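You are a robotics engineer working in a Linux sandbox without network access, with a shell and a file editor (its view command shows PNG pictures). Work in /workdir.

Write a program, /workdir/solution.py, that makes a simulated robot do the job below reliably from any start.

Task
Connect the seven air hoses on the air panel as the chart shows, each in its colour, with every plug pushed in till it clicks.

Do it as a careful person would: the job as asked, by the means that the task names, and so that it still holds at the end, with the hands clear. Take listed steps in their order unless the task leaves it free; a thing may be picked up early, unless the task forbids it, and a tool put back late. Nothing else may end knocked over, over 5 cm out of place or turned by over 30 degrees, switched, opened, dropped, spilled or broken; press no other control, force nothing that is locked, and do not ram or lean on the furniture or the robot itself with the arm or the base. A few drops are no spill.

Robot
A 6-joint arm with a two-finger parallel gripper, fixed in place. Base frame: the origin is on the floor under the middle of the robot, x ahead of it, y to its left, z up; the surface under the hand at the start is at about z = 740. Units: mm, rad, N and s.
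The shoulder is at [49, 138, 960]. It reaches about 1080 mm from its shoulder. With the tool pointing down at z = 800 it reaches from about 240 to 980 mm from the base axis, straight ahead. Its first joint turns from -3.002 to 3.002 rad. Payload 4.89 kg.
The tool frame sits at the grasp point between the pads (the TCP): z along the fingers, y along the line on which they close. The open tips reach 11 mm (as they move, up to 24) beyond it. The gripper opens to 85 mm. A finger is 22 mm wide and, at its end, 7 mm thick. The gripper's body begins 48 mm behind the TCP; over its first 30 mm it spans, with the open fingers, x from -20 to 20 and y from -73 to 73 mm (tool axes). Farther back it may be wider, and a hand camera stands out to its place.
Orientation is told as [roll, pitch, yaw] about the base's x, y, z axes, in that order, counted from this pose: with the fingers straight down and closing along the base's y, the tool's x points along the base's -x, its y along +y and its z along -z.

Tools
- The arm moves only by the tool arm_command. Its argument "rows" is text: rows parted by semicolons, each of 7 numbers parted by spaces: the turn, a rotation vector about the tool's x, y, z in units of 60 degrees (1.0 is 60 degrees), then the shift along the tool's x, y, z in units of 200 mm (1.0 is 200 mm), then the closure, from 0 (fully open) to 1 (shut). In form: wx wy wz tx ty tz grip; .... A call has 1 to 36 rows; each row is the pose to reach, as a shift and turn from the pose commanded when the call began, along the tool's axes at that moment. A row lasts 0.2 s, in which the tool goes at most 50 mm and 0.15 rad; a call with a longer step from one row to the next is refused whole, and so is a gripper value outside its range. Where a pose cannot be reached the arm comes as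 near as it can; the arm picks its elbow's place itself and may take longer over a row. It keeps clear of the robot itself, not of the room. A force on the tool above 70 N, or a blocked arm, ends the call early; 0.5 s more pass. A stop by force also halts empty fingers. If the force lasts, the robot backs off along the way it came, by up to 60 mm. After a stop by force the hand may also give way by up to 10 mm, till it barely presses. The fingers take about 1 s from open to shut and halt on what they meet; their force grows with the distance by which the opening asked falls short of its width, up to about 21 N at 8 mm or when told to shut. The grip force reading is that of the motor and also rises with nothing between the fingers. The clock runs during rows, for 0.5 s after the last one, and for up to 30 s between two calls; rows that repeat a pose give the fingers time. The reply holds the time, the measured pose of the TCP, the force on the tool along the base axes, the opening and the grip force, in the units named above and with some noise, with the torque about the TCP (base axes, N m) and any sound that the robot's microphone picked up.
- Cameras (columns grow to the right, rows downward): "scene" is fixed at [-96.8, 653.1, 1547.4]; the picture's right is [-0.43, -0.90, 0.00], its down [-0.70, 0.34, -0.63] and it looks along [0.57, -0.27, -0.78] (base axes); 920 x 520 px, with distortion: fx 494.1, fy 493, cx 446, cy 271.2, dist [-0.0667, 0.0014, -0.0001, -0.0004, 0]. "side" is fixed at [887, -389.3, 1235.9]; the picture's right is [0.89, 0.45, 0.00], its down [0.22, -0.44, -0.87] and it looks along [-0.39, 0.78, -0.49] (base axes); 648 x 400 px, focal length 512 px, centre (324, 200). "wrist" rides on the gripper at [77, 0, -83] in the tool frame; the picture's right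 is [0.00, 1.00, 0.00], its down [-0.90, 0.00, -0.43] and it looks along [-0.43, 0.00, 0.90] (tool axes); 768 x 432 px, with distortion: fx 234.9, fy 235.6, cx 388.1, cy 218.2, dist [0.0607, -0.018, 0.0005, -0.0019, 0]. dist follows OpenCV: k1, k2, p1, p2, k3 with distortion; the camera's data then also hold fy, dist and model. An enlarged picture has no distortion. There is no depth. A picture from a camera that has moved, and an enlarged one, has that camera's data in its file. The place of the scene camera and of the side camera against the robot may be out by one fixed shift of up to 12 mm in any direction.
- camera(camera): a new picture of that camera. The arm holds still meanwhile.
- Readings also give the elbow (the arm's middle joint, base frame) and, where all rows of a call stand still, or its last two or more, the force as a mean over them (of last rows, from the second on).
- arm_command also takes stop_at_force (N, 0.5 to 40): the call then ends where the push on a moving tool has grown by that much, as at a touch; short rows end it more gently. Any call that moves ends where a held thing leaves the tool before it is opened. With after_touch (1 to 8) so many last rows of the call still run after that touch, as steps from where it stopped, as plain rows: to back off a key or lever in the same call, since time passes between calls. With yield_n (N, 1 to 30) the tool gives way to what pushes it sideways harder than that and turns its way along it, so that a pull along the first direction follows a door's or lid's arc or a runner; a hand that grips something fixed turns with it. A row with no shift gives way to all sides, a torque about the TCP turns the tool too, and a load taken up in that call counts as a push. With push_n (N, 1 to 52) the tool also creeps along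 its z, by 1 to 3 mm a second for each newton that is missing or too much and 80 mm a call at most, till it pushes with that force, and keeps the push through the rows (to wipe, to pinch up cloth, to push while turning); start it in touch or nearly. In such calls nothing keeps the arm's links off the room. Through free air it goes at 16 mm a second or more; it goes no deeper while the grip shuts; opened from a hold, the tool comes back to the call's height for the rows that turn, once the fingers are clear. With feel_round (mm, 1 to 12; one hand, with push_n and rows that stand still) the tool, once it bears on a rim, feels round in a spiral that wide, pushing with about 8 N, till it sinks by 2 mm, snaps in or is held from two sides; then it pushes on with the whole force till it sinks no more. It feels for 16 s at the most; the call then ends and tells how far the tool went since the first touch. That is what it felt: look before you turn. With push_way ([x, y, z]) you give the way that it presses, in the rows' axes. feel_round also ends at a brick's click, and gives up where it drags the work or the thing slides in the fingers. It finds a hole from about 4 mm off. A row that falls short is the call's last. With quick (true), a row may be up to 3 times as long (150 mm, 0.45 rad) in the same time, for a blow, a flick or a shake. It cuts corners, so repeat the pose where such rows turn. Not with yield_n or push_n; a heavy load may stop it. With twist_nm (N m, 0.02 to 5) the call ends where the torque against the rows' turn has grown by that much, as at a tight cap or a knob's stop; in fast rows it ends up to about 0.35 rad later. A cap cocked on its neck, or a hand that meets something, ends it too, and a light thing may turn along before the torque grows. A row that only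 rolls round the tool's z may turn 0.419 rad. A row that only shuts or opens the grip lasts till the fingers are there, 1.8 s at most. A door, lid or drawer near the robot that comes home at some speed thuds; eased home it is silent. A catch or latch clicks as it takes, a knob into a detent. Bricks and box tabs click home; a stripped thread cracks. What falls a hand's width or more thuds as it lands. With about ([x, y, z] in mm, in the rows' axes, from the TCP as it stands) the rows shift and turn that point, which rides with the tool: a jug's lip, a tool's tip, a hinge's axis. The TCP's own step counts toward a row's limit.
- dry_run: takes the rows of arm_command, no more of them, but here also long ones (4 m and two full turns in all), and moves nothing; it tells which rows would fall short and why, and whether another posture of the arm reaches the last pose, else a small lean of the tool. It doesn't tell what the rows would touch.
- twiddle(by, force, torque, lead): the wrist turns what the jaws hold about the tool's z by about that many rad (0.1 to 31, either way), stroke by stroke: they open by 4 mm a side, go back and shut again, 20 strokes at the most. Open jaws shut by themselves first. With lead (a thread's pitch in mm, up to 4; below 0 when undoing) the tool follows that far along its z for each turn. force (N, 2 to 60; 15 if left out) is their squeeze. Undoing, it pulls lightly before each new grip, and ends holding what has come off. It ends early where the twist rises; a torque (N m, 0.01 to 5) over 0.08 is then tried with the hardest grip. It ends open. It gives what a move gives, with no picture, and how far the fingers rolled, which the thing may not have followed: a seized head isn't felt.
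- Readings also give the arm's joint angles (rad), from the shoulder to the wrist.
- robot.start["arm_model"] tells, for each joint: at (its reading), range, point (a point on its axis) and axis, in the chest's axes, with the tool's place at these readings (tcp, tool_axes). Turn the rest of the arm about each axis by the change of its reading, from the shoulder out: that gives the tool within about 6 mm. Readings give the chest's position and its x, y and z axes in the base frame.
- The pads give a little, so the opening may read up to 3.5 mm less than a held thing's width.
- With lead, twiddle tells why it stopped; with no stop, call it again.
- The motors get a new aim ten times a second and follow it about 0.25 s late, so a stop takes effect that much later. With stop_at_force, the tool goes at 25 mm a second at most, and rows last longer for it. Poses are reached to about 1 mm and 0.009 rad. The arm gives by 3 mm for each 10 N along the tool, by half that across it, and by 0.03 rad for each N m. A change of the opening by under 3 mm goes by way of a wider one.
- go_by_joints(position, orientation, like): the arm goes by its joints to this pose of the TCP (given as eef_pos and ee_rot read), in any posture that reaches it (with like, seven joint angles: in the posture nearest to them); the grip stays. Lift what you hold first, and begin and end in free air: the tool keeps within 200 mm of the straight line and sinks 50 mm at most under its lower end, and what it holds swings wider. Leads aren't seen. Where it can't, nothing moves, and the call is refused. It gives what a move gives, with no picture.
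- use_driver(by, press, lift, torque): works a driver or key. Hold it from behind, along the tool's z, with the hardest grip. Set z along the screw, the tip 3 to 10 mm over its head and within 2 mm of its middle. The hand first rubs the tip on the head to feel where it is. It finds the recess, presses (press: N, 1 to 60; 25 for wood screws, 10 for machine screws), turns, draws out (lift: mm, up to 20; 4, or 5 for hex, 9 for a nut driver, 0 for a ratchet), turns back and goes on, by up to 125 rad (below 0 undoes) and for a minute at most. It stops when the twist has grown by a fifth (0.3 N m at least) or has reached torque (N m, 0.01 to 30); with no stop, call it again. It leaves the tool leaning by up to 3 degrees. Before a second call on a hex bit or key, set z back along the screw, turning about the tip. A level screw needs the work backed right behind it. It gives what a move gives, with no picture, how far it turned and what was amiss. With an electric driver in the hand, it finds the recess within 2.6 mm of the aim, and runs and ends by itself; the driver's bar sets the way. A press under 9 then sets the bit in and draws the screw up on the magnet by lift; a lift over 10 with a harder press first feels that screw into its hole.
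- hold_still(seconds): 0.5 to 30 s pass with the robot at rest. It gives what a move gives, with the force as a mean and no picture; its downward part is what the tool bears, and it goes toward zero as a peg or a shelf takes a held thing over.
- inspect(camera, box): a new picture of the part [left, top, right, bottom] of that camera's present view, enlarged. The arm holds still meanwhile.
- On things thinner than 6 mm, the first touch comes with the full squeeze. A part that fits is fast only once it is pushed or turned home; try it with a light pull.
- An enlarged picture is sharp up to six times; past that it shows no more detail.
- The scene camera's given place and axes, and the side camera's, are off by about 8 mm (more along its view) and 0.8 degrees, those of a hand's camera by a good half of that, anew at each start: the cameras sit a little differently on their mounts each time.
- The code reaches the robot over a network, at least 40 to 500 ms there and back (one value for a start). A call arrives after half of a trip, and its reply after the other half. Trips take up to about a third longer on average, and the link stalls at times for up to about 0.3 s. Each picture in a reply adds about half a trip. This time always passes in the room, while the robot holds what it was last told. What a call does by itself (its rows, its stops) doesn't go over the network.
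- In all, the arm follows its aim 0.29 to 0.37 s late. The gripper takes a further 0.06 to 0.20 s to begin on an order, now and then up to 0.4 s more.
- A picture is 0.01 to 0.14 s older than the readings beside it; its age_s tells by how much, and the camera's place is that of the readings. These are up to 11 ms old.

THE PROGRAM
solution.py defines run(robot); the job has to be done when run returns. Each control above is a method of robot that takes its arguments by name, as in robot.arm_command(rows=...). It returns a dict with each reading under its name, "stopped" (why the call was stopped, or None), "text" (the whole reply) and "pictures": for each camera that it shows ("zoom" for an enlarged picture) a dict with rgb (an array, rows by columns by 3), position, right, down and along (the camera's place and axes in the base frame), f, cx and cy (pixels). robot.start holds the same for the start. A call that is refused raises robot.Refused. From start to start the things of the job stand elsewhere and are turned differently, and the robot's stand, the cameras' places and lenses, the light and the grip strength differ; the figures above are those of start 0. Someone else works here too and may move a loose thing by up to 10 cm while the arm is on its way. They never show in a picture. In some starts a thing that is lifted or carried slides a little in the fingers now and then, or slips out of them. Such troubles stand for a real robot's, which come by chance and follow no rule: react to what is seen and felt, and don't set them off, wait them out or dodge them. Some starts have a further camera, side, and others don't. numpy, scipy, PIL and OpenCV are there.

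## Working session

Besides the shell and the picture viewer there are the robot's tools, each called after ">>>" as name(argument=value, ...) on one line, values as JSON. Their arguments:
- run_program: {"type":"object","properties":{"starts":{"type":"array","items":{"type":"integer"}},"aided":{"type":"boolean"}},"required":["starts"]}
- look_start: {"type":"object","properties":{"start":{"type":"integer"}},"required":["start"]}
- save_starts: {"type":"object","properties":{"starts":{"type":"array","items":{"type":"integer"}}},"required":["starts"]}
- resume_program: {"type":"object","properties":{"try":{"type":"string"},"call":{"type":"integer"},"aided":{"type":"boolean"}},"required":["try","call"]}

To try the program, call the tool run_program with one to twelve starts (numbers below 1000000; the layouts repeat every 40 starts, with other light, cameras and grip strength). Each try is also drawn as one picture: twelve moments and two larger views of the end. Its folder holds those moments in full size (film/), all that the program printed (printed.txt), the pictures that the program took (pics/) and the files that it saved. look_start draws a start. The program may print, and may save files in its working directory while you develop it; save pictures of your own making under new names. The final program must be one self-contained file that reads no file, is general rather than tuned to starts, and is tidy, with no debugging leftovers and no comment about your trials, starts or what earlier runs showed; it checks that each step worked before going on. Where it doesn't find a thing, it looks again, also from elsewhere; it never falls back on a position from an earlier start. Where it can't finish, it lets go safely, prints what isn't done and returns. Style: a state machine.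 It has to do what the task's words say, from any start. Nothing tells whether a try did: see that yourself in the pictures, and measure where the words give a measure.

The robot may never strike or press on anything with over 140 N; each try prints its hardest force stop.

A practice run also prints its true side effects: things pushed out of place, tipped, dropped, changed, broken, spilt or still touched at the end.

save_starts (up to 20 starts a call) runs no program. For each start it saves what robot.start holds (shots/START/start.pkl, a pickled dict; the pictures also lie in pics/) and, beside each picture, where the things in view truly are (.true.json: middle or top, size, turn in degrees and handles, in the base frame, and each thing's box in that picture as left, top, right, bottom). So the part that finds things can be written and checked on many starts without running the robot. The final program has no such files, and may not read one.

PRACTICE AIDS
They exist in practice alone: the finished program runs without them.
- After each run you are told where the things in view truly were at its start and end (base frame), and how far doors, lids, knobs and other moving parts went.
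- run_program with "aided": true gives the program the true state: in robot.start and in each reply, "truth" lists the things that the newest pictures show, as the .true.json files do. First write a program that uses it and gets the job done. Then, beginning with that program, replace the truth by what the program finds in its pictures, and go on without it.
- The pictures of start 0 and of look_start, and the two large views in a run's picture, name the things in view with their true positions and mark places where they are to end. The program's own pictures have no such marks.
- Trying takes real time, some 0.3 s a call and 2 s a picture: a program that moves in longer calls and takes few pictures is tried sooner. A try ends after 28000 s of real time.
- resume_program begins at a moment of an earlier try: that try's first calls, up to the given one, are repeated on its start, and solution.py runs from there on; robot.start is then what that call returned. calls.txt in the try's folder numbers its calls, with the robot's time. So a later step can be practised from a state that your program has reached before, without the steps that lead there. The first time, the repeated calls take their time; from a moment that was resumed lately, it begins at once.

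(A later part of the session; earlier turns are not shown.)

```bash
cd /workdir; cat src/c_arm.py src/d_plugs.py
```

```text
# ------------------------------------------------------------------ the arm

FULL_GAP = 85.0
FINGER_TIP, FINGER_HALF_WIDTH = 24.0, 11.0


class Kinematics:
    """Joint angles and link places of the arm, elbow up, from the robot's own model."""

    def __init__(self, start):
        model = start["arm_model"]
        point, self.limits = np.array(model["point"]), np.array(model["range"])[[1, 3, 4, 6]]
        radial, across = heading(model["at"][0]), np.array(model["axis"][1])
        self.base = np.array(start["chest position"]) + point[0]

        def in_plane(v):
            return float(np.hypot(v @ radial, v[2]))

        self.upper, self.fore = in_plane(point[3] - point[1]), in_plane(point[4] - point[3])
        self.offset = float((point[5] - point[0]) @ across)
        last, tcp = point[6] - point[5], np.array(model["tcp"]) - point[5]
        tool_z = np.array(model["axis"][6])
        self.link = float(np.linalg.norm(last - tool_z * (last @ tool_z)))
        self.tool = float(tcp @ tool_z)

    def wrist(self, p, z):
        """The wrist's middle, the arm plane's radial and normal, and the wrist link's direction."""
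        middle = p - z * self.tool
        out = middle - self.base
        radial = heading(azimuth(out) - np.arcsin(min(1.0, self.offset / np.hypot(*out[:2]))))
        across = np.array([-radial[1], radial[0], 0.0])
        return middle, radial, across, unit(np.cross(z, across))

    def roll(self, pose):
        """The last joint's angle."""
        link = self.wrist(pose.p, pose.R[:, 2])[3]
        return float(np.arctan2(link @ pose.R[:, 1], -link @ pose.R[:, 0]))

    def rolled(self, p, z, roll):
        """The pose at p with this tool z and this angle of the last joint."""
        return Pose(p, axes_from(z, -self.wrist(p, z)[3]) @ turn(UP, roll))

    def links(self, pose, spare=12.0):
        """Spheres (x, y, z, radius) round the wrist and forearm, or None if out of reach."""
        middle, radial, across, link = self.wrist(pose.p, pose.R[:, 2])
        second = middle - link * self.link
        first = second - across * self.offset
        out, rise = (first - self.base) @ radial, first[2] - self.base[2]
        span = np.hypot(out, rise)
        if not 190 < span < self.upper + self.fore - spare or out < 100 or abs(pose.R[:, 2] @ across) > 0.92:
            return None
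        bend = np.arccos((span ** 2 - self.upper ** 2 - self.fore ** 2) / (2 * self.upper * self.fore))
        lift = np.arctan2(out, rise) - np.arctan2(self.fore * np.sin(bend), self.upper + self.fore * np.cos(bend))
        pitch = lift + bend - np.arctan2(-link[2], link @ radial)
        angles = np.array([lift, bend, wrap(pitch - 1.8) + 1.8, self.roll(pose)])
        meets_body = lift < -0.38 + 0.22 * max(0.0, azimuth(radial) - 0.45)
        if meets_body or np.any(angles < self.limits[:, 0] + 0.05) or np.any(angles > self.limits[:, 1] - 0.05):
            return None
        elbow = self.base + self.upper * (radial * np.sin(lift) + UP * np.cos(lift))
        places = [middle, middle - pose.R[:, 2] * 25, second, second - link * 20, (first + second) / 2, first,
                  0.75 * first + 0.25 * elbow, (first + elbow) / 2]
        return np.c_[places, [48, 48, 48, 48, 45, 56, 45, 45]]


@lru_cache(maxsize=None)
def hand_spheres(gap):
    """Spheres (x, y, z, radius) in the tool frame that cover the hand; fingertips first."""
    half, drop = gap / 2, 13 * (gap / FULL_GAP) ** 3
    spheres = [(x, side * (half + 3.5), 20.5 - drop, 3.5) for side in (-1, 1) for x in (-8, -3, 3, 8)]
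    spheres += [(x, side * (half + y), FINGER_TIP - drop, 0) for side in (-1, 1) for y in (0, 7)
                for x in (-FINGER_HALF_WIDTH, FINGER_HALF_WIDTH)]
    for side in (-1, 1):
        spheres += [(x, side * (half + 6.5), z - drop, 6.5) for x in (-5, 5) for z in (11, 3, -5, -13)]
        for k in (0, 1 / 3, 2 / 3, 1):
            for x in (-9, 9):
                spheres.append((x, side * ((half + 7) * (1 - k) + 13 * k), -24 - drop * (1 - k) - 50 * k, 9))
                spheres.append((x, side * ((half + 27) * (1 - k) + (54 + half / 5) * k), -26 - 42 * k, 9))
        spheres += [(0, side * 12, -67, 19), (0, side * 28, -85, 19), (-43, side * 7, -96, 17),
                    (-43, side * 7, -110, 17)]
    spheres += [(*heading(a)[:2] * 24, -116, 16) for a in np.arange(0, 6.2, np.pi / 4)]
    spheres += [(0, 0, z, 41) for z in (-140, -165, -190, -215)]
    return np.array(spheres + [(54, 0, -114, 11), (81, 0, -101, 20)], float)


class Arm:
    """Moves the tool along paths of poses and takes pictures."""

    def __init__(self, robot):
        self.robot, self.kinematics = robot, Kinematics(robot.start)
        self.clicked = False
        self.take(robot.start)
        self.aim, self.closure = self.pose, 1 - min(1.0, self.gap / FULL_GAP)
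        self.first_views = {name: View(picture) for name, picture in robot.start["pictures"].items()}
        self.lens = self.pose.seeing(self.first_views["wrist"].given)
        self.mount, self.gains = np.zeros(6), None

    def take(self, reply):
        self.reply = reply
        self.pose = Pose(np.array(reply["eef_pos"], float),
                         Rotation.from_euler("xyz", reply["ee_rot"]).as_matrix() @ TOOL_DOWN)
        self.gap = float(reply["finger_gap"])
        self.force = np.array(reply.get("mean force", reply["wrist_force"]), float)
        self.clicked |= any(line.startswith("heard") and ("snap" in line or "click" in line)
                            for line in reply["text"].splitlines())

    def send(self, poses, gap=None, **options):
        """One call with a row for each pose. True unless something stopped it."""
        if gap is not None:
            self.closure = max(0.0, 1 - gap / FULL_GAP)
        rows = [[*Rotation.from_matrix(self.aim.R.T @ pose.R).as_rotvec() / (np.pi / 3),
                 *self.aim.local(pose.p) / 200, self.closure] for pose in poses]
        self.take(self.robot.arm_command(rows="; ".join(" ".join(f"{v:.5f}" for v in row) for row in rows),
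                                         **options))
        stopped = bool(self.reply["stopped"]) or "out of reach" in self.reply["text"]
        resting = len(poses) > 1 and poses[-1] is poses[-2] and np.linalg.norm(self.force) < 2
        astray = np.linalg.norm(self.pose.p - poses[-1].p) > 5 or turn_between(self.pose, poses[-1]) > 0.03
        self.aim = self.pose if stopped or resting and astray else poses[-1]
        return not stopped

    def between(self, a, b, share):
        """A pose on the way from a to b that keeps the last joint inside its range."""
        za, zb = a.R[:, 2], b.R[:, 2]
        z = turn(unit(np.cross(za, zb)), angle_between(za, zb) * share) @ za
        roll = self.kinematics.roll(a) * (1 - share) + self.kinematics.roll(b) * share
        return self.kinematics.rolled(a.p + (b.p - a.p) * share, z, roll)

    def trace(self, poses, step, swing):
        """The path through the poses, cut into pieces of at most `step` mm and `swing` rad."""
        path = [poses[0]]
        for a, b in zip(poses, poses[1:]):
            count = max(1, int(np.ceil(max(np.linalg.norm(b.p - a.p) / step, turn_between(a, b) / swing,
                                           abs(self.kinematics.roll(b) - self.kinematics.roll(a)) / swing))))
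            path += [self.between(a, b, k / count) for k in range(1, count + 1)]
        return path

    def move(self, *poses, speed=220.0, gap=None, rest=0, **options):
        """Goes through the poses, easing in and out. True unless something stopped it."""
        step, swing = speed * 0.2, min(0.135, 0.03 + speed / 1500)
        path = self.trace([self.aim, *poses], step / 6, swing / 6)
        done = np.cumsum([0] + [max(np.linalg.norm(b.p - a.p) / step, turn_between(a, b) / swing)
                                for a, b in zip(path, path[1:])])
        ramp = 2 if speed > 60 else 0
        count = max(1, int(np.ceil(done[-1] + min(ramp, done[-1]))))
        pace = np.minimum(np.minimum(np.arange(1, count + 1), np.arange(count, 0, -1)) / (ramp + 1), 1)
        rows = []
        for at in np.interp(np.cumsum(pace) / pace.sum() * done[-1], done, np.arange(len(path)))[:-1]:
            k = min(int(at), len(path) - 2)
            rows.append(self.between(path[k], path[k + 1], at - k))
        rows += [poses[-1]] * (1 + rest)
        return all(self.send(rows[k:k + 36], gap, **options) for k in range(0, len(rows), 36))

    def home_in(self, goal, way_back, distances, point, **options):
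        """Closes in on the goal in stages, making good the error of a point that rides with the tool.

        Returns the shift that makes the error good, or None if something stopped the tool.
        """
        shift = np.zeros(3)
        for distance in distances:
            stage = goal.shifted(way_back * distance)
            if not self.move(stage.shifted(shift), speed=55, **options):
                return None
            shift += stage.apply(point) - self.pose.apply(point)
        return shift

    def grip(self, gap):
        self.send([self.aim] * 2, gap)

    def camera_view(self, pose):
        """What the hand camera would cover with the tool at this pose (no pixels)."""
        view = View.__new__(View)
        view.__dict__.update(self.first_views["wrist"].__dict__, given=pose.carrying(self.lens), cache={})
        view.remount(self.mount)
        return view

    def looking_at(self, target, distance, bearing, zenith, raised=0.2):
        """The tool pose that puts the camera `distance` from the target, toward `bearing` and
        `zenith` off the vertical, with the target `raised` rad above the picture's middle."""
        side = np.cross(UP, heading(bearing))
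        lens = axes_from(turn(side, zenith + raised) @ -UP, -side)
        place = target + turn(side, zenith) @ UP * distance
        R = lens @ self.lens.R.T
        return Pose(place - R @ self.lens.p, R)

    def picture(self, points=None, margin=0.0):
        """A hand camera picture, enlarged on the points if there are any."""
        if points is None:
            return self.hand_view(self.robot.camera(camera="wrist")["pictures"]["wrist"])
        view, points = self.camera_view(self.pose), np.reshape(points, (-1, 3))
        pixels, pad = view.project(points), margin * view.pixels_per_mm(points.mean(0))
        low, high = np.clip(pixels.min(0) - pad, 0, view.size), np.clip(pixels.max(0) + pad, 0, view.size)
        half = view.size / 2 * np.clip(((high - low) / view.size).max(), 1 / 6, 0.9)
        middle = np.clip((low + high) / 2, half, view.size - half)
        box = [int(round(v)) for v in (*(middle - half), *(middle + half))]
        return self.hand_view(self.robot.inspect(camera="wrist", box=box)["pictures"]["zoom"])

    def hand_view(self, picture):
        """Places the camera by the tool's own reading, so that eye and hand share one frame."""
        return View({**picture, "position": self.pose.apply(self.lens.p)}, self.mount, self.gains)


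def turn_between(a, b):
    return float(np.arccos(np.clip(((a.R * b.R).sum() - 1) / 2, -1, 1)))



# ------------------------------------------------------------------ seeing plugs and hoses

def colour_share(view, colour):
    """For each pixel, how much of it is filled with this hose colour (0 to 1)."""
    if colour not in view.cache:
        r, g, b = np.moveaxis(cv2.GaussianBlur(view.balanced(), (0, 0), 0.7), -1, 0)
        strength, stray, peak = {"blue": (b - r, np.maximum(g - 0.75 * b, 0) * 2, b),
                                 "yellow": ((r + g) / 2 - b, np.maximum(np.abs(g - 0.85 * r) - 0.15 * r, 0) * 3, r),
                                 "red": (r - (g + b) / 2, np.maximum(np.abs(g - b) - 0.08 * r, 0) * 2, r)}[colour]
        near = np.ones((7, 7), np.uint8)
        pure = cv2.dilate(np.clip(((strength - stray) / (peak + 20) - 0.26) / 0.1, 0, 1), near)
        strength = np.maximum(strength - stray, 0)
        view.cache[colour] = pure * np.clip((strength / (cv2.dilate(strength, near) + 1) - 0.3) / 0.4, 0, 1)
    return view.cache[colour]


def plug_pose(middle, nose, roll=0.0):
    """A plug's frame: the middle of its body, z toward its nose, x out of the flat on top."""
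    return Pose(np.array(middle, float), axes_from(nose, UP + [1e-6, 0, 0]) @ turn(UP, roll))


def on_axis(plug, distances):
    return plug.p + np.outer(distances, plug.R[:, 2])


def outline(view, plug):
    """The body's outline in the picture: its corners and each side's outward normal."""
    pixels = view.project(plug.apply(PLUG_CORNERS))
    corners = pixels[cv2.convexHull(pixels.astype(np.float32), returnPoints=False)[:, 0]]
    return corners, unit((np.roll(corners, -1, 0) - corners)[:, ::-1] * [1, -1])


def outside_by(view, plug, pixels):
    corners, normals = outline(view, plug)
    return (pixels @ normals.T - (corners * normals).sum(1)).max(1) / view.pixels_per_mm(plug.p)


def plug_edges(view, colour, plug, reach):
    """Pixels of the coloured edge near the body's outline, and how many places were searched."""
    corners, normals = outline(view, plug)
    scale, closed = view.pixels_per_mm(plug.p), np.r_[corners, corners[:1]]
    along = np.r_[0, np.cumsum(np.linalg.norm(np.diff(closed, axis=0), axis=1))]
    at = (np.arange(72) + 0.5) / 72 * along[-1]
    places = np.c_[np.interp(at, along, closed[:, 0]), np.interp(at, along, closed[:, 1])]
    normals = normals[np.searchsorted(along, at) - 1]
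    steel = view.project(on_axis(plug, PLUG_ENDS[:, 0]))
    free = (np.linalg.norm(places[:, None] - steel, axis=-1) > PLUG_ENDS[:, 1] * scale).all(1)
    free &= view.inside(places, reach * scale)
    steps = np.linspace(-1, 1, 25) * max(reach * scale, 2.5)
    profile = read_pixels(colour_share(view, colour), places[:, None] + normals[:, None] * steps[:, None])
    fall = (profile[:, :-1] >= 0.5) & (profile[:, 1:] < 0.5)
    k = np.where(fall, np.abs(steps[:-1]), np.inf).argmin(1)
    before, after = profile[np.arange(72), k], profile[np.arange(72), k + 1]
    offset = steps[k] + (steps[1] - steps[0]) * (before - 0.5) / np.maximum(before - after, 1e-3)
    return (places + normals * offset[:, None])[free & fall.any(1)], max(int(free.sum()), 20)


def fit_plug(views, colour, guess, slack):
    """The plug's pose that suits its outline in all views, and the worst view's match (0 to 1).

    `slack` tells how far the guess may be out along and about the plug's x, y and z.
    """
    def pose(x):
        return Pose(guess.apply(x[:3]), guess.R @ turn(x[3:6], 1.0))

    def errors(x):
        """In mm; the last unknown is by how many pixels blur has eaten into the outline."""
        return [outside_by(view, pose(x), pixels) + x[6] / scale
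                for view, (pixels, _), scale in zip(views, edges, scales)]

    def misfit(x):
        error = np.concatenate(errors(x))
        return np.r_[error / (1 + (error * 6 / reach) ** 2) ** 0.3, x[:6] / slack * 0.4, x[6] * 0.8]

    x, scales = np.zeros(7), [view.pixels_per_mm(guess.p) for view in views]
    for reach in (6.0, 3.5, 1.8, 1.2):
        edges = [plug_edges(view, colour, pose(x), reach) for view in views]
        x = least_squares(misfit, x, x_scale=[1, 1, 1, 0.1, 0.1, 0.2, 1], max_nfev=12, ftol=1e-3).x
    match = min((np.abs(error) < 0.4 + 0.5 / scale).sum() / count
                for error, (_, count), scale in zip(errors(x), edges, scales))
    return pose(x), float(match)


def hose_behind(view, colour, plug):
    """How clearly a hose leaves the plug's tail, past a steel ferrule, with none at its nose."""
    share = colour_share(view, colour)
    across = unit(np.cross(plug.R[:, 2], plug.p - view.pose.p))
    band = on_axis(plug, [-25, -28, -31, 26, 29, 32])[:, None] + np.outer([-3, -1.5, 0, 1.5, 3], across)
    hose = view.sample(share, band).max(1)
    return float(hose[:3].mean() - 0.5 * hose[3:].mean())


@dataclass
class Sighting:
    """A loose plug seen in a picture; `paired` if its hose visibly ends in another loose plug."""
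    plug: Pose
    view: View
    match: float
    paired: bool = False


def guess_plug(view, colour, pixel, room):
    """Rough poses, lying flat and standing on its nose, of a plug whose body shows at this pixel."""
    share, ray = colour_share(view, colour), view.rays(pixel)[0]
    body = np.array([(y, s) for y in (-5, 0, 5) for s in (-9, -4, 4, 9)], float)
    bare = np.array([(y, s) for y in (-11, 11) for s in (-9, 0, 9)] + [(0, 19), (0, 24), (0, -18)], float)
    guesses = []
    for pitch in (0.0, 0.6):
        middle = room.resting_place(view.pose.p, ray, BODY_RADIUS + 20 * np.sin(pitch))
        scored = []
        for yaw in np.radians(range(0, 360, 10)):
            plug = plug_pose(middle, heading(yaw) * np.cos(pitch) - UP * np.sin(pitch))
            axes = np.array([unit(np.cross(plug.R[:, 2], ray)), plug.R[:, 2]])
            score = view.sample(share, middle + body @ axes).mean() - view.sample(share, middle + bare @ axes).mean()
            scored.append((score + 0.5 * hose_behind(view, colour, plug), yaw, plug))
        guesses.append(max(scored)[2])
    return guesses


def loose_plugs(view, colour, room):
    """All plugs of this colour that lie loose in the picture."""
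    mask = (colour_share(view, colour) > 0.5).astype(np.uint8)
    depth = cv2.GaussianBlur(cv2.distanceTransform(mask, cv2.DIST_L2, 5), (0, 0), 1.5)
    peaks = np.argwhere((depth >= cv2.dilate(depth, np.ones((5, 5), np.uint8))) & (depth > 1.5))[:, ::-1]
    fixed = room.panel.apply([place + UP * (BODY_HALF if name in room.plugged else -3)
                              for name, place in SOCKETS.items()])
    tried, found = list(view.project(fixed)), []
    for pixel in sorted(peaks, key=lambda p: -depth[p[1], p[0]]):
        ray = view.rays(pixel)[0]
        if ray[2] > -0.25:
            continue
        middle = room.resting_place(view.pose.p, ray, BODY_RADIUS)
        scale = view.pixels_per_mm(middle)
        if (not 4 < depth[pixel[1], pixel[0]] / scale < 12 or room.chart_distance(middle[None])[0] < 0
                or np.linalg.norm(np.array(tried) - pixel, axis=1).min() < 11 * scale):
            continue
        tried.append(pixel)
        flat, raised = guess_plug(view, colour, pixel, room)
        fits = [fit_plug([view], colour, flat, np.array([0.5, 8, 8, 0.5, 0.01, 0.03])),
                fit_plug([view], colour, raised, np.array([3, 8, 3, 0.5, 0.15, 0.2]))]
        flat, raised = (match + 0.3 * hose_behind(view, colour, plug) for plug, match in fits)
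        plug, match = fits[1 if raised > flat + 0.12 else 0]
        if match > 0.55 and hose_behind(view, colour, plug) > 0.3:
            found.append(Sighting(plug, view, match))
    pieces = cv2.connectedComponents(cv2.dilate(mask, np.ones((3, 3), np.uint8)))[1]
    tails = [np.clip(view.project(on_axis(seen.plug, [-28])[0]), 0, view.size - 1).astype(int) for seen in found]
    hoses = [pieces[row, column] for column, row in tails]
    for seen, hose in zip(found, hoses):
        seen.paired = hose > 0 and hoses.count(hose) == 2
    return found


def locate_plug(first, view, colour, room):
    """The plug of an earlier sighting, placed in space by a second picture; None if it has moved or is hidden."""
    best = None
    for second in loose_plugs(view, colour, room):
        eyes = np.array([first.view.pose.p, view.pose.p])
        rays = unit(np.array([first.plug.p, second.plug.p]) - eyes)
        depths = np.linalg.lstsq(rays.T * [1, -1], eyes[1] - eyes[0], rcond=None)[0]
        nearest = eyes + rays * depths[:, None]
        if np.linalg.norm(nearest[0] - nearest[1]) > 4 or np.linalg.norm(nearest[1] - second.plug.p) > 45:
            continue
        for pitch, roll in itertools.product((0.0, 0.45, 0.9, 1.3), (0.0, np.pi / 6)):
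            nose = unit(level(second.plug.R[:, 2])) * np.cos(pitch) - UP * np.sin(pitch)
            plug, match = fit_plug([first.view, view], colour, plug_pose(nearest.mean(0), nose, roll),
                                   np.array([5, 5, 5, 0.6, 0.6, 0.5]))
            if best is None or match > best.match:
                best = Sighting(plug, view, match)
            if match > 0.95:
                break
    if best is None or best.match < 0.55:
        return None
    plug = best.plug
    hover = plug.p[2] - room.surface(plug.p)[0] - BODY_RADIUS
    if abs(hover) < 1.6 and abs(plug.R[2, 2]) < 0.06:
        ray = plug.p - view.pose.p
        best.plug = plug_pose(plug.p - ray / ray[2] * hover, level(plug.R[:, 2]))
    return best


# ------------------------------------------------------------------ the chart

def chart_face(chart):
    """The board's own frame: x to the right from the middle of its foot, y up its face."""
    return Pose(chart.p, chart.R @ turn([1, 0, 0], np.pi / 2 - CHART_LEAN))


def find_chart(view, panel):
    """Where the chart stands behind the panel, found by its row of tiles, or None."""
    colourful = np.minimum(sum(colour_share(view, colour) for colour in COLOURS), 1)
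    scale = view.pixels_per_mm(panel.apply([0, 150, 30]))
    edge = TILE_MIDDLES[-1] + TILE_HALF

    def marks(xs, ys):
        return chart_face(upright(0, 0, 0, 0)).apply(grid(xs, ys, 0).reshape(-1, 3))

    def search(image, inner, outer, around, reach, step, turns):
        shifts = around + grid(*[np.arange(-r, r + step / 2, step) for r in reach], 0).reshape(-1, 3) @ panel.R.T
        best = []
        for yaw in turns:
            inside, beside = (view.sample(image, shifts[:, None] + points @ turn(UP, yaw).T).mean(1)
                              for points in (inner, outer))
            best.append(((inside - beside).max(), yaw, upright(*shifts[(inside - beside).argmax()], yaw)))
        return max(best)

    rim = [TILE_ROW - TILE_HALF + 3, TILE_ROW + TILE_HALF - 3]
    inner = np.r_[marks(TILE_MIDDLES, rim), marks(np.r_[TILE_MIDDLES - 24, TILE_MIDDLES + 24], [TILE_ROW])]
    outer = np.r_[marks(TILE_MIDDLES[::2], [-10, 82]), marks([-edge - 18, edge + 18], [20, 36, 52])]
    _, yaw, chart = search(cv2.GaussianBlur(colourful, (0, 0), 6 * scale), inner, outer, panel.apply([0, 220, 0]),
                           (400, 180), 12, panel.yaw + np.radians(np.arange(-45, 46, 3)))
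    outer = np.r_[marks(TILE_MIDDLES, [rim[0] - 6, rim[1] + 6]), marks([-edge - 3, edge + 3], [20, 36, 52]),
                  marks(TILE_MIDDLES[1:] - 29, [TILE_ROW])]
    for reach, step, blur in ((20, 2.0, 2.0), (3, 0.5, 1.2)):
        score, yaw, chart = search(cv2.GaussianBlur(colourful, (0, 0), blur * scale), inner, outer, chart.p,
                                   (reach, reach), step, yaw + np.arange(-10, 11) * step / 300)
    return chart if score > 0.3 else None


def read_links(view, chart):
    """The chart's (number, letter, colour) for each hose, or None if it can't be read for sure."""
    face, links = chart_face(chart), []
    for number, middle in zip(NUMBERS, TILE_MIDDLES):
        tile = face.apply(grid(middle + np.arange(-20, 21, 4), TILE_ROW + np.arange(-20, 21, 4), 0))
        colour = max(COLOURS, key=lambda c: view.sample(colour_share(view, c), tile).mean())
        drawn = []
        for letter in LETTERS:
            line = np.linspace([SOCKETS[number][0], NUMBER_ROW, 0], [SOCKETS[letter][0], LETTER_ROW, 0], 40)[3:-3]
            band = face.apply(line[:, None] + np.outer([-2, 0, 2], unit(np.cross(line[1] - line[0], UP))))
            drawn.append(view.sample(colour_share(view, colour), band).max(1).mean())
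        second, first = np.sort(drawn)[-2:]
        if first < 0.55 or second > first - 0.12:
            return None
        links.append((number, LETTERS[int(np.argmax(drawn))], colour))
    return links if len({letter for _, letter, _ in links}) == len(LETTERS) else None
```

```bash
cd /workdir; cat src/e_room.py src/f_plan.py
```

```text
# ------------------------------------------------------------------ keeping clear of things

class Room:
    """The bench, the panel, the chart and the hoses plugged in so far."""

    def __init__(self, panel):
        self.panel, self.chart = panel, None
        self.plugged = {}
        self.rebuild([])

    def rebuild(self, joined, trailing=None):
        """Takes in the seated plugs and the hoses that arch between the `joined` sockets.

        `trailing` is a socket and the place to which a half-connected hose runs from it.
        """
        parts = [part[:5] for part in PANEL_PARTS]
        for name, (u, v, top) in SOCKETS.items():
            parts.append((u - RING_RADIUS, u + RING_RADIUS, v - RING_RADIUS, v + RING_RADIUS, top))
            if name in self.plugged:
                parts.append((u - 7.5, u + 7.5, v - 7.5, v + 7.5, top + BODY_HALF + FERRULE_END))
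        self.boxes = np.array(parts, float)
        t = np.linspace(0, 1, 31)[:, None]
        hoses = [np.full((1, 3), 1e5)]
        for a, b in ((self.outlet(first), self.outlet(second)) for first, second in joined):
            rise = np.sqrt(HOSE_LENGTH ** 2 - ((b - a) ** 2).sum()) * 0.44
            hoses.append(a + (b - a) * t * t * (3 - 2 * t) + UP * rise * 4 * t * (1 - t))
        self.arches = np.concatenate(hoses)
        if trailing:
            a, b = self.outlet(trailing[0]), trailing[1]
            hoses.append(a + (b - a) * t * t + UP * 420 * t * (1 - t) ** 2)
        self.hoses = cKDTree(np.concatenate(hoses))

    def socket(self, name):
        return self.panel.apply(SOCKETS[name])

    def outlet(self, name):
        """Where the hose leaves a plug seated in this socket."""
        return self.socket(name) + UP * (BODY_HALF + FERRULE_END)

    def beside_boxes(self, points):
        u, v, z = self.panel.local(points).T[:, :, None]
        u0, u1, v0, v1, top = self.boxes.T
        return np.maximum(u0 - u, u - u1), np.maximum(v0 - v, v - v1), z - top

    def surface(self, points):
        """The height of whatever is under the points."""
        du, dv, _ = self.beside_boxes(np.reshape(points, (-1, 3)))
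        return self.panel.p[2] + np.where((du < 0) & (dv < 0), self.boxes[:, 4], 0).max(1)

    def resting_place(self, origin, ray, height):
        """Where the ray comes down to this height above the panel or the bench."""
        places = origin + np.outer((self.panel.p[2] + height + np.arange(54, -1, -1) - origin[2]) / ray[2], ray)
        return places[np.argmax(places[:, 2] - height <= self.surface(places) + 1e-6)]

    def chart_distance(self, points):
        if self.chart is None:
            return np.full(len(points), np.inf)
        x, y, z = self.chart.local(points).T
        return np.max([np.abs(x) - CHART_HALF_WIDTH, y - CHART_DEPTH, z - CHART_HEIGHT * np.cos(CHART_LEAN),
                       z * np.sin(CHART_LEAN) - y * np.cos(CHART_LEAN)], axis=0)

    def clearances(self, spheres):
        """Each sphere's distance from anything solid, and from the arching hoses."""
        points, radii = spheres[:, :3], spheres[:, 3]
        solid = np.minimum(points[:, 2] - self.panel.p[2], self.chart_distance(points))
        low = solid - radii < 150
        if low.any():
            gaps = np.array(self.beside_boxes(points[low]))
            boxes = np.linalg.norm(np.maximum(gaps, 0), axis=0) + np.minimum(gaps.max(0), 0)
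            solid[low] = np.minimum(solid[low], boxes.min(1))
        return solid - radii, np.minimum(self.hoses.query(points)[0] - radii - 2.5, 1e3)


# ------------------------------------------------------------------ planning

@dataclass
class Grasp:
    pose: Pose
    gap: float
    cost: float
    slant: float

    @property
    def plugs_in(self):
        """Whether the hand clears the panel when it holds the plug nose down."""
        return self.slant <= np.radians(51)

    def stand_off(self, distance=45.0):
        return self.pose.shifted(-self.pose.R[:, 2] * distance)


@dataclass
class Hold:
    """A plug in the hand: its pose in the tool frame, and the socket its hose's other end is in."""
    plug: Pose
    tether: str = None

    def tool_pose(self, middle, nose, side):
        """The tool pose that has the plug at `middle`, pointing along `nose`, the hand toward `side`."""
        R = axes_from(nose, side) @ axes_from(self.plug.R[:, 2], -UP).T
        return Pose(middle - R @ self.plug.p, R)

    def dangling_tip(self, pose):
        """Where the nose of the other plug hangs while the hose hangs free."""
        plug = pose.carrying(self.plug)
        nose = plug.R[:, 2]
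        down = max(0.0, -nose[2])
        away = unit(level(pose.R[:, 2] * down - nose * (1 - down)))
        return plug.p + away * 55 - UP * (HOSE_LENGTH + 28 - 56 * down)


class Planner:
    """Chooses poses and paths that the arm reaches and that touch nothing."""

    def __init__(self, arm, room):
        self.arm, self.room = arm, room

    def clearance(self, pose, gap, load=(), spare=14.0):
        """The least distance from solid things and from hoses; far below zero if out of reach."""
        links = self.arm.kinematics.links(pose, spare)
        if links is None:
            return -1e3, -1e3
        hand = hand_spheres(round(gap))
        solid, soft = self.room.clearances(np.r_[np.c_[pose.apply(hand[:, :3]), hand[:, 3]], links,
                                                 np.reshape(load, (-1, 4))])
        return solid.min(), soft.min()

    def path_cost(self, poses, gap, hold=None, dangling=False):
        """Grows with a path's length and with its nearness to hoses; infinite if it can't be taken."""
        path = self.arm.trace(poses, 25, 0.15)
        done = np.cumsum([0] + [np.linalg.norm(b.p - a.p) + 100 * turn_between(a, b) for a, b in zip(path, path[1:])])
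        cost, solids = done[-1], []
        for pose in path:
            load = []
            if hold:
                plug = pose.carrying(hold.plug)
                load = [(*point, 6) for point in on_axis(plug, [-16, 0, 19])]
                if dangling:
                    load += [(*(hold.dangling_tip(pose) + UP * z), 22) for z in range(22, 260, 40)]
                if hold.tether:
                    cost += 40 * max(0.0, self.hose_needed(hold.tether, plug) - HOSE_LENGTH + 25)
            solid, soft = self.clearance(pose, gap, load, spare=3.0)
            if solid < -100 and solids:
                return np.inf
            solids.append(solid)
            cost += (12 if dangling else 3) * max(0.0, 35 - soft)
        needed = np.minimum(15, np.minimum(solids[0] + 0.2 * done, solids[-1] + 0.2 * (done[-1] - done)))
        return cost if np.all(np.array(solids) >= needed - 1) else np.inf

    def hose_needed(self, tether, plug):
        """About how much hose it takes to reach from a seated plug to this one without pulling."""
        start, end = self.room.outlet(tether), on_axis(plug, [-FERRULE_END])[0]
        bends = np.array([angle_between(UP, end - start), angle_between(plug.R[:, 2], end - start)])
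        return np.linalg.norm(end - start) + 16 * (bends - np.sin(bends)).sum()

    def route(self, goal, gap, hold=None, dangling=False):
        """The poses to pass on the way to the goal, or None."""
        start, panel = self.arm.aim, self.room.panel

        def raised(pose, height, front):
            pull = max(0.0, panel.local(pose.p)[1] - front)
            return pose.shifted(UP * max(0.0, height - pose.p[2]) - panel.R[:, 1] * pull)

        options = [[goal]]
        for front, rise in itertools.product((np.inf, -130, -200, -250), (0, 50, 100, 160, 240)):
            height = max(start.p[2], goal.p[2]) + rise
            options.append([raised(start, height, front), raised(goal, height, front), goal])
        options.sort(key=lambda poses: sum(np.linalg.norm(b.p - a.p) for a, b in zip([start] + poses, poses)))
        best, least = None, np.inf
        for poses in options:
            if sum(np.linalg.norm(b.p - a.p) for a, b in zip([start] + poses, poses)) < least - 150:
                cost = self.path_cost([start] + poses, gap, hold, dangling)
                if cost < least:
                    best, least = poses, cost
        return best

    def viewpoints(self, target, distance, zenith, bearing=-np.pi / 2):
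        """Tool poses to look at the target from, the nearest to the wish first."""
        changes = itertools.product((0, 50, 110), np.radians([0, 12, -12, 25]), np.radians([0, -30, 30, -60, 60]))
        for farther, lower, aside in sorted(changes, key=lambda c: c[0] / 200 + abs(c[1]) + abs(c[2]) / 2):
            pose = self.arm.looking_at(target, distance + farther, self.room.panel.yaw + bearing + aside,
                                       min(zenith + lower, 1.15))
            if min(self.clearance(pose, FULL_GAP)) > 25:
                yield pose

    def grasp(self, seen, slants):
        """The best way to take the plug with the tool at one of these angles to its nose, or None."""
        plug, best = seen.plug, None
        nose = plug.R[:, 2]
        colourful = np.minimum(sum(colour_share(seen.view, colour) for colour in COLOURS), 1)
        options = []
        for (slant, extra), roll, side in itertools.product(slants.items(), GRASP_ROLLS, (1, -1)):
            top = turn(nose, roll) @ axes_from(nose, UP)[:, 0]
            slant = np.radians(slant)
            z, x = nose * np.cos(slant) - top * np.sin(slant), nose * np.sin(slant) + top * np.cos(slant)
            R = axes_from(z, x * side)
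            if z[2] < -0.4 and (side > 0 or slant > np.radians(60)):
                options.append((extra + 25 * abs(R[2, 1]) + abs(roll) + (side < 0), len(options), slant, top, R))
        for base, _, slant, top, R in sorted(options):
            if best is not None and base >= best.cost:
                break
            for gap, narrow in ((32.0, 0.0), (24.0, 2.0)):
                grasp = self.deepest_grasp(plug, slant, top, R, gap)
                if grasp is None:
                    continue
                tips = grid([-10, -5, 0, 5, 10], np.r_[-7:0:2, 1:8:2], FINGER_TIP).reshape(-1, 3)
                tips[:, 1] += np.sign(tips[:, 1]) * gap / 2
                grasp.cost += base + narrow + 20 * seen.view.sample(colourful, grasp.pose.apply(tips)).mean()
                if best is None or grasp.cost < best.cost:
                    best = grasp
        return best

    def deepest_grasp(self, plug, slant, top, R, gap):
        """Slides the fingers down over the plug as far as there is room."""
        along = 8.5 - FINGER_HALF_WIDTH * np.sin(slant) if slant < np.radians(60) else 0.0
        for bite in np.arange(10, 3.9 if slant < np.radians(60) else 0.9, -0.5):
            tip = plug.p + plug.R[:, 2] * along - top * (bite - FINGER_HALF_WIDTH * abs(np.cos(slant)))
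            grasp = Grasp(Pose(tip - R[:, 2] * FINGER_TIP, R), gap, 0.4 * (10 - bite), slant)
            solid, soft = self.clearance(grasp.pose, gap)
            if solid < -bite:
                return None
            if solid >= 1.3:
                away, away_soft = self.clearance(grasp.stand_off(), gap, spare=6.0)
                grasp.cost += 0.15 * max(0.0, 20 - min(soft, away_soft))
                return grasp if away > 4 else None
        return None

    def lifting(self, hold):
        """The poses that lift a plug till the rest of its hose hangs free, or None."""
        start, panel = self.arm.aim, self.room.panel
        plug = start.carrying(hold.plug)
        changes = itertools.product((0, -70, 70, -140, 140), (0, -70, 70, -140, 140, -210, -280), (0, 0.5, -0.5),
                                    (0, 0.7, -0.3))
        for du, dv, swing, dip in sorted(changes, key=lambda c: np.hypot(1.5 * c[0], c[1]) + 90 * np.abs(c[2:]).sum()):
            aside = panel.R @ [du, dv, 0]
            nose = heading(azimuth(plug.R[:, 2]) + swing) * np.cos(dip) - UP * np.sin(dip)
            top = hold.tool_pose(plug.p + aside + UP * (HOSE_LENGTH + 85), nose, UP)
            if self.arm.kinematics.links(top) is None or panel.local(plug.p + aside)[1] < min(
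                    BENCH_FRONT + 50, panel.local(plug.p)[1] - 1):
                continue
            poses = [start.shifted(UP * 20 + aside / 14), top]
            if np.isfinite(self.path_cost(poses, self.arm.gap, hold)):
                return poses
        return None

    def landing(self, hold, name, other):
        """Where to lay the free plug of a hose that goes into this socket and then into the other.

        The hose is to cross no arch and keep away from the hand. The more nearly it points
        at the other socket, the less it is twisted in the end.
        """
        room, options = self.room, []
        socket = room.socket(name)
        arches = room.arches[np.linalg.norm(level(room.arches - socket), axis=1) > 60] - socket
        for bearing in np.radians(range(-75, -171, -5)):
            way = heading(room.panel.yaw + bearing)
            place = level(socket) + way * LANDING_RADIUS + UP * room.panel.p[2]
            rough = room.surface(place + np.outer(range(-10, 50, 10), way)) - room.panel.p[2]
            crossing = (unit(arches * [1, 1, 0]) @ way).max() > np.cos(0.2)
            soft = self.clearance(hold.tool_pose(place + way * 15 + UP * BODY_RADIUS, way, UP), 32)[1]
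            options.append((200 * crossing + 2 * rough.mean() + 0.3 * max(0.0, 40 - soft)
                            + 20 * angle_between(way, level(room.socket(other) - socket))
                            + 60 * max(0.0, np.radians(-110) - bearing), bearing, place))
        return min(options)[2]

    def overpass(self, hold, name, side):
        """Poses that take a tethered plug over the arches between it and this socket, if there are any."""
        room = self.room
        start, end, plug = room.socket(hold.tether), room.socket(name), self.arm.aim.carrying(hold.plug).p
        corners = np.array([start, plug, end + unit(level(end - start)) * 15], np.float32)[:, :2]
        if all(cv2.pointPolygonTest(corners, (float(x), float(y)), False) < 0 for x, y, _ in room.arches):
            return []
        away = unit(level(plug - start))
        poses = [hold.tool_pose(start + away * 120 + UP * 165, away - UP, away + UP),
                 hold.tool_pose(start * 0.55 + end * 0.45 + UP * 200, -UP, side),
                 hold.tool_pose(end + UP * 150, -UP, side)]
        return poses if np.isfinite(self.path_cost([self.arm.aim] + poses, self.arm.gap, hold)) else []

    def lean(self, hold, name):
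        """The side the hand leans to while it plugs into this socket, or None."""
        wish = np.radians(170 if name in NUMBERS else -90)
        options = []
        for change in np.radians(range(-70, 71, 10)):
            side = heading(self.room.panel.yaw + wish + change)
            seated = hold.tool_pose(self.room.socket(name) + UP * BODY_HALF, -UP, side)
            solid, soft = np.min([self.clearance(pose, 24) for pose in
                                  (seated, seated.shifted(UP * 45), seated.shifted(-seated.R[:, 2] * 60))], axis=0)
            if solid > -2:
                options.append((10 * abs(change) + 3 * max(0.0, 2 - solid) + 0.2 * max(0.0, 15 - soft), change, side))
        return min(options)[2] if options else None


LANDING_RADIUS = 225.0
GRASP_ROLLS = np.radians([0, 8, -8, 16, -16, 24, -24, 40, -40, 60, -60, 90, -90, 135, -135, 180])
# Angles between the tool and the plug's nose, in degrees, each with what speaks against it.
PLUGGING_SLANTS = {45: 0.0, 40: 1.0, 49: 1.5, 34: 3.0}
MOVING_SLANTS = {90: 0.0, 75: 0.5, 105: 0.5, 62: 1.0, 120: 1.5, 135: 2.5}
```

```bash
cd /workdir; cat src/g_job.py
```

```text
# ------------------------------------------------------------------ the job

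# Where a loose hose is laid out, along u, to be taken up anew.
LAY_BYS = [(-290, -130), (-290, -50), (-250, -220), (-100, -245)]
# Parts of the bench to search: u, v and radius.
ZONES = [(-320, -50, 240), (300, -70, 230), (0, -150, 220), (-330, 170, 200), (330, 130, 200),
         (-540, -80, 220), (500, -100, 200)]
# Views that calibrate the hand camera: target (u, v), distance, bearing and zenith in degrees.
CALIBRATION_VIEWS = [((0, -70), 330, -90, 15), ((0, -70), 300, -90, 45), ((-30, -60), 260, -170, 40),
                     ((-70, -60), 190, -130, 18), ((70, -60), 190, -70, 25), ((30, -60), 260, -30, 35)]
# Where to try a plug that meets a socket's rim: toward the hand and to its side.
POKES = [(0, 0), (2, 0), (-2, 0), (1, 1.7), (-1, -1.7), (-1, 1.7), (1, -1.7), (4, 0), (-4, 0), (6, 0), (-6, 0)]
TRIES_PER_HOSE = 10


class State(Enum):
    FIND_PANEL = auto()
    CALIBRATE = auto()
    READ_CHART = auto()
    NEXT_HOSE = auto()
    SEARCH = auto()
    SIGHT = auto()
    GRASP = auto()
    MOVE_HOSE = auto()
    CARRY = auto()
    INSERT = auto()
    RELEASE = auto()
    RECOVER = auto()
    LET_GO = auto()
    FINISH = auto()
    DONE = auto()


class Setback(Exception):
    """A step didn't work."""


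class Job:
    """The state machine. Each state is the method of its name and returns the next state."""

    def __init__(self, robot):
        self.arm = Arm(robot)
        self.room = self.planner = None
        self.links, self.waiting, self.joined = [], [], []
        self.number = self.letter = self.colour = None
        self.expected = self.seen = self.hold = self.side = None
        self.zones, self.bad_places = list(ZONES), []
        self.setbacks, self.failed = 0, None

    def run(self, state=State.FIND_PANEL):
        while state is not State.DONE:
            state = self.step(state)

    def step(self, state):
        try:
            return getattr(self, state.name.lower())()
        except (Setback, self.arm.robot.Refused) as trouble:
            print(f"{state.name}: {trouble}")
            self.setbacks, self.failed = self.setbacks + 1, state
            return State.RECOVER

    # ---- helpers

    @property
    def tether(self):
        """The socket that the hose in work is plugged into at one end only, or None."""
        seated = [name for name in (self.letter, self.number) if name in self.room.plugged]
        return seated[0] if len(seated) == 1 else None

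    @property
    def target(self):
        return self.letter if self.number in self.room.plugged else self.number

    @property
    def bearing(self):
        """Where to look from: from the front, and from elsewhere after each setback."""
        return np.radians(-90 + (0, 0, 35, -35, 65, -65)[self.setbacks % 6])

    def on_panel(self, u, v):
        """The point of the panel or the bench at (u, v)."""
        point = self.room.panel.apply([u, v, 0])
        return np.r_[point[:2], self.room.surface(point)[0]]

    def go(self, *poses, **options):
        if not self.arm.move(*poses, **options):
            raise Setback("the arm was stopped on its way")
        if self.hold and self.arm.gap < 10:
            raise Setback("the plug slipped out of the fingers")

    def travel(self, goal, gap=None, dangling=False, speed=220.0, rest=1):
        widest = max(self.arm.gap, gap or 0)
        route = self.planner.route(goal, widest, self.hold, dangling)
        if route is None:
            raise Setback("there is no clear way")
        self.go(*route, gap=gap, speed=speed, rest=rest)

    def view_from(self, target, distance, zenith, bearing=-np.pi / 2):
        """Brings the hand camera to see the target. False if the arm can't get there."""
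        for pose in itertools.islice(self.planner.viewpoints(target, distance, zenith, bearing), 3):
            route = self.planner.route(pose, self.arm.gap)
            if route is not None:
                self.go(*route, rest=1)
                if self.arm.gap < FULL_GAP - 5:
                    self.arm.grip(FULL_GAP)
                return True
        return False

    def picture_of(self, middle, radius):
        return self.arm.picture([middle + heading(a) * radius for a in np.arange(8) * np.pi / 4], 10)

    def shunned(self, place):
        """How often the hand has failed to take a plug here."""
        return sum(np.linalg.norm(place - bad) < 35 for bad in self.bad_places)

    def best_grasp(self, seen):
        return self.planner.grasp(seen, PLUGGING_SLANTS) or self.planner.grasp(seen, MOVING_SLANTS)

    def candidates(self, view):
        """The loose plugs in the picture that can belong to the hose in work."""
        found = loose_plugs(view, self.colour, self.room)
        if self.tether:
            return [seen for seen in found if not seen.paired
                    and np.linalg.norm(seen.plug.p - self.room.outlet(self.tether)) < HOSE_LENGTH + 10]
        return found

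    # ---- states

    def find_panel(self):
        score, panel = max((find_panel(view) for view in self.arm.first_views.values()), key=lambda f: f[0])
        self.room = Room(panel)
        self.planner = Planner(self.arm, self.room)
        self.view_from(panel.apply([0, -20, 40]), 450, 0.3)
        view = self.arm.picture()
        score, self.room.panel = refind_panel(view, panel, 70, 6)
        bar = self.room.panel.apply(grid(np.arange(-180, 180, 5), np.arange(-58, -42, 3), 35))
        white = np.median(view.sample(view.rgb, bar).reshape(-1, 3), axis=0) + 1
        self.arm.gains = view.gains = (white.mean() / white).astype(np.float32)
        view.cache.clear()
        self.room.chart = find_chart(view, self.room.panel)
        return State.CALIBRATE

    def calibrate(self):
        """Measures the sockets from several sides; that places both the panel and the hand camera."""
        room, sightings, errors = self.room, [], []
        for (u, v), distance, bearing, zenith in CALIBRATION_VIEWS:
            if not self.view_from(room.panel.apply([u, v, 42]), distance, np.radians(zenith), np.radians(bearing)):
                continue
            view = self.arm.picture([room.socket(name) for name in SOCKETS], 25)
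            if not sightings:
                room.panel = refind_panel(view, room.panel, 20, 3)[1]
            pixels = {name: measure_socket(view, room.socket(name), 9) for name in SOCKETS}
            sightings += [(view, name, pixel) for name, pixel in pixels.items() if pixel is not None]
            if len(sightings) >= 5:
                room.panel, self.arm.mount, errors = fit_panel(sightings, room.panel, self.arm.mount)
        if len(errors) < 25 or np.median(errors) > 0.6:
            raise Setback("the sockets were not measured well enough")
        return State.READ_CHART

    def read_chart(self):
        room = self.room
        for distance, zenith, bearing in ((430, 45, -90), (380, 55, -110), (380, 35, -70), (520, 40, -90)):
            middle = chart_face(room.chart).apply([0, 120, 0]) if room.chart else room.panel.apply([50, 200, 110])
            if not self.view_from(middle, distance, np.radians(zenith), np.radians(bearing)):
                continue
            view = self.arm.picture(middle, 210)
            chart = find_chart(view, room.panel)
            room.chart = chart or room.chart
            self.links = chart and read_links(view, chart)
            if self.links:
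                self.waiting = self.links[::-1]
                return State.NEXT_HOSE
        raise Setback("the chart could not be read")

    def next_hose(self):
        """Works from 7 down to 1, so that the hand can lean over the sockets that are still empty."""
        if not self.waiting:
            return State.FINISH
        self.number, self.letter, self.colour = self.waiting.pop(0)
        self.setbacks = 0
        return State.SEARCH

    def search(self):
        if self.setbacks >= TRIES_PER_HOSE:
            return State.NEXT_HOSE
        zones = list(self.zones)
        if self.tether:
            zones = sorted((zone for zone in zones if np.hypot(*(zone[:2] - SOCKETS[self.tether][:2])) < zone[2] + 260),
                           key=lambda zone: np.linalg.norm(self.on_panel(*zone[:2]) - self.expected))
        for zone in zones:
            middle = self.on_panel(*zone[:2])
            if not self.view_from(middle, 390, 0.3 + 0.15 * (self.setbacks % 3), self.bearing):
                continue
            options = [(self.best_grasp(seen), seen) for seen in self.candidates(self.picture_of(middle, zone[2]))]
            options = [(grasp.cost + 20 * (not grasp.plugs_in) + 12 * self.shunned(seen.plug.p), seen)
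                       for grasp, seen in options if grasp]
            if options:
                self.expected = min(options, key=lambda option: option[0])[1].plug.p
                self.zones.sort(key=lambda other: other != zone)
                return State.SIGHT
        raise Setback(f"no {self.colour} plug was found that the hand can take")

    def sight(self):
        """A close look, from the side, at where the plug should be."""
        found = self.view_from(self.expected, 250, np.radians(42), self.bearing) and self.candidates(
            self.picture_of(self.expected, 110))
        if not found:
            raise Setback("the plug is not where it was expected")
        self.seen = min(found, key=lambda seen: np.linalg.norm(seen.plug.p - self.expected))
        return State.GRASP

    def grasp(self):
        arm, seen = self.arm, self.seen
        self.expected = seen.plug.p
        self.bad_places.append(seen.plug.p)
        self.room.rebuild(self.joined)
        grasp = self.best_grasp(seen)
        for _ in range(2):
            if grasp is None:
                break
            self.travel(grasp.stand_off(), gap=grasp.gap)
            seen = locate_plug(self.seen, arm.picture(seen.plug.p, 55), self.colour, self.room)
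            if seen is None:
                raise Setback("the plug is no longer where it was seen")
            grasp = self.best_grasp(seen)
            if grasp and turn_between(grasp.pose, arm.aim) < 0.35:
                break
        if grasp is None:
            raise Setback("the hand can't get at the plug")
        if turn_between(grasp.pose, arm.aim) >= 0.35:
            self.travel(grasp.stand_off(), gap=grasp.gap)
        self.go(grasp.stand_off(25), gap=grasp.gap, speed=100)
        shift = arm.home_in(grasp.pose, -grasp.pose.R[:, 2], (12, 4), UP * FINGER_TIP)
        if shift is None:
            raise Setback("the hand met something on its way to the plug")
        self.go(grasp.pose.shifted(shift), speed=20)
        arm.grip(0)
        if not 11.5 < arm.gap < 18:
            raise Setback("the fingers missed the plug")
        self.bad_places.pop()
        held = arm.pose.seeing(seen.plug)
        self.hold = Hold(Pose(held.p * [1, 0, 1], axes_from(held.R[:, 2] * [1, 0, 1], -UP)), self.tether)
        self.side = self.planner.lean(self.hold, self.target) if grasp.plugs_in else None
        return State.MOVE_HOSE if self.side is None else State.CARRY

    def lift(self):
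        poses = self.planner.lifting(self.hold)
        if poses is None:
            raise Setback("there is no room to lift the hose")
        self.go(*poses, speed=130)

    def lay_out(self, landing, goal, bow=0.0):
        """Sets the dangling plug down on `landing`, then draws the hose out till the tool is at the goal."""
        hold = self.hold
        touch = goal.shifted(landing - hold.dangling_tip(goal))
        self.travel(touch.shifted(UP * 35), dangling=True, speed=150, rest=6)
        across, down = level(goal.p - touch.p), UP * (goal.p[2] - touch.p[2])
        self.go(touch, *[touch.shifted(across * np.sin(a) + down * (0.1 * np.sin(a) + 0.9 * (1 - np.cos(a)))
                                       + self.room.panel.R[:, 1] * bow * np.sin(2 * a))
                         for a in np.linspace(0, np.pi / 2, 7)[1:]], speed=100)

    def move_hose(self):
        """Lays the plug down where the hand can take it anew, the way a socket needs."""
        arm, hold = self.arm, self.hold
        place, nose, goal = self.free_spot()
        if hold.tether:
            self.go(arm.aim.shifted(UP * 30), speed=60)
            self.travel(goal.shifted(UP * 25), speed=120)
        else:
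            self.lift()
            self.lay_out(place - nose * 270, goal.shifted(UP * 25))
        arm.move(goal, speed=25, stop_at_force=8)
        self.open_hand(30)
        self.expected = place
        return State.SIGHT

    def free_spot(self):
        """A place and a heading to lay the held plug down, and the tool pose for it."""
        hold, options = self.hold, []
        spots = [SOCKETS[hold.tether][:2] + heading(a)[:2] * 240 for a in np.radians(range(-60, -181, -10))
                 ] if hold.tether else LAY_BYS
        for k, spot in enumerate(spots):
            place = self.on_panel(*spot)
            nose = unit(level(place - self.room.socket(hold.tether))) if hold.tether else self.room.panel.R[:, 0]
            goal = hold.tool_pose(place + UP * (BODY_RADIUS + 1), nose, UP)
            solid, soft = self.planner.clearance(goal, 30)
            under = self.room.surface(place + np.outer(range(-30, 31, 10), nose))
            if solid > -1 and np.ptp(under) < 1 and spot[1] > BENCH_FRONT + 40:
                options.append((np.linalg.norm(place - self.expected) / 10 * bool(hold.tether)
                                + 3 * max(0.0, 20 - soft) + 80 * self.shunned(place), k, place, nose, goal))
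        if not options:
            raise Setback("there is no place to lay the plug down")
        return min(options)[2:]

    def carry(self):
        above = self.hold.tool_pose(self.room.socket(self.target) + UP * (NOSE_TIP + 25), -UP, self.side)
        if self.tether:
            self.go(self.arm.aim.shifted(UP * 30), speed=60)
            overpass = self.planner.overpass(self.hold, self.target, self.side)
            if overpass:
                self.go(*overpass, above, speed=100)
            else:
                self.travel(above, speed=120)
        else:
            self.lift()
            self.expected = self.planner.landing(self.hold, self.number, self.letter)
            self.lay_out(self.expected, above, bow=0.2 * max(0.0, (self.expected - above.p) @ self.side))
        return State.INSERT

    def insert(self):
        """Tries the plug at the socket's middle, then round it, till it goes in and clicks."""
        mouth, heights = self.room.socket(self.target), [13, 6, 2.5]
        for toward, aside in POKES:
            spot = mouth + self.side * toward + np.cross(UP, self.side) * aside
            touch = self.hold.tool_pose(spot + UP * NOSE_TIP, -UP, self.side)
            sunk = self.press(touch, heights)
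            if self.arm.clicked:
                return State.RELEASE
            self.go(touch.shifted(UP * max(4, 3 - sunk)), speed=40)
            if sunk > 15:
                break
            if toward == aside == 0 and 2 < abs(sunk) < 8:
                mouth = mouth - UP * (sunk - 1)
            heights = [5, 2.5]
        raise Setback("the plug didn't find the socket")

    def press(self, touch, heights):
        """Lowers the plug by way of the heights to `touch` and on, till it clicks or sticks.

        Returns how far past `touch` it got.
        """
        arm, tip = self.arm, on_axis(self.hold.plug, [NOSE_TIP])[0]
        heights, shift, arm.clicked = [*heights, -4], np.zeros(3), False
        while True:
            height = heights.pop(0)
            self.go(touch.shifted(shift + UP * height), speed=55 if height > 0 else 20, rest=2 * (height < 3))
            error = touch.apply(tip) - arm.pose.apply(tip)
            sunk, push = error[2], arm.force[2]
            print("   press", height, np.round(self.room.panel.local(arm.pose.apply(tip)) - SOCKETS[self.target], 1), arm.force, arm.clicked)  # DEV
            if arm.clicked or push > (7 if sunk < 3 else 18) or sunk > 19 or height < -35:
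                return sunk
            if height > 0 and push < 3:
                shift += error + UP * height
            if not heights:
                heights = [height - (4 if sunk > 2.2 and push < 12 else 2.5)]

    def open_hand(self, gap, distance=60):
        """Lets go and backs off."""
        arm, self.hold = self.arm, None
        arm.grip(gap)
        if not arm.move(arm.aim.shifted(-arm.aim.R[:, 2] * distance), speed=90):
            arm.move(arm.aim.shifted(UP * 40), speed=60)

    def release(self):
        self.room.plugged[self.target] = self.colour
        if self.hold.tether:
            self.joined.append((self.letter, self.number))
        self.room.rebuild(self.joined, self.tether and (self.tether, self.expected))
        self.arm.move(self.arm.pose, speed=30)
        self.open_hand(24, 100)
        return State.SIGHT if self.tether else State.NEXT_HOSE

    def recover(self):
        """Frees the hand, then tries again, or goes on to the next hose."""
        if not self.links:
            return State.FIND_PANEL if self.setbacks < 4 else State.FINISH
        if self.hold and self.arm.gap > 10:
            return State.LET_GO if self.failed is State.MOVE_HOSE else State.MOVE_HOSE
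        if self.failed not in (State.SEARCH, State.SIGHT):
            self.open_hand(max(self.arm.gap, 28))
        return State.SEARCH

    def let_go(self):
        """Lowers the plug onto whatever is under it."""
        arm = self.arm
        plug = arm.aim.carrying(self.hold.plug).p
        drop = min(plug[2] - self.room.surface(plug)[0], self.planner.clearance(arm.aim, arm.gap)[0] + 10)
        arm.move(arm.aim.shifted(-UP * max(drop, 0)), speed=25, stop_at_force=6)
        self.open_hand(30)
        return State.SEARCH

    def finish(self):
        for number, letter, colour in self.links or []:
            if (letter, number) not in self.joined:
                print(f"Not done: {colour} hose {number}-{letter}")
        if not self.links:
            print("Not done: any hose; the panel or its chart could not be made out")
        elif not self.view_from(self.on_panel(0, -70), 420, 0.3):
            self.arm.move(self.arm.aim.shifted(UP * 80))
        return State.DONE


def run(robot):
    Job(robot).run()
```

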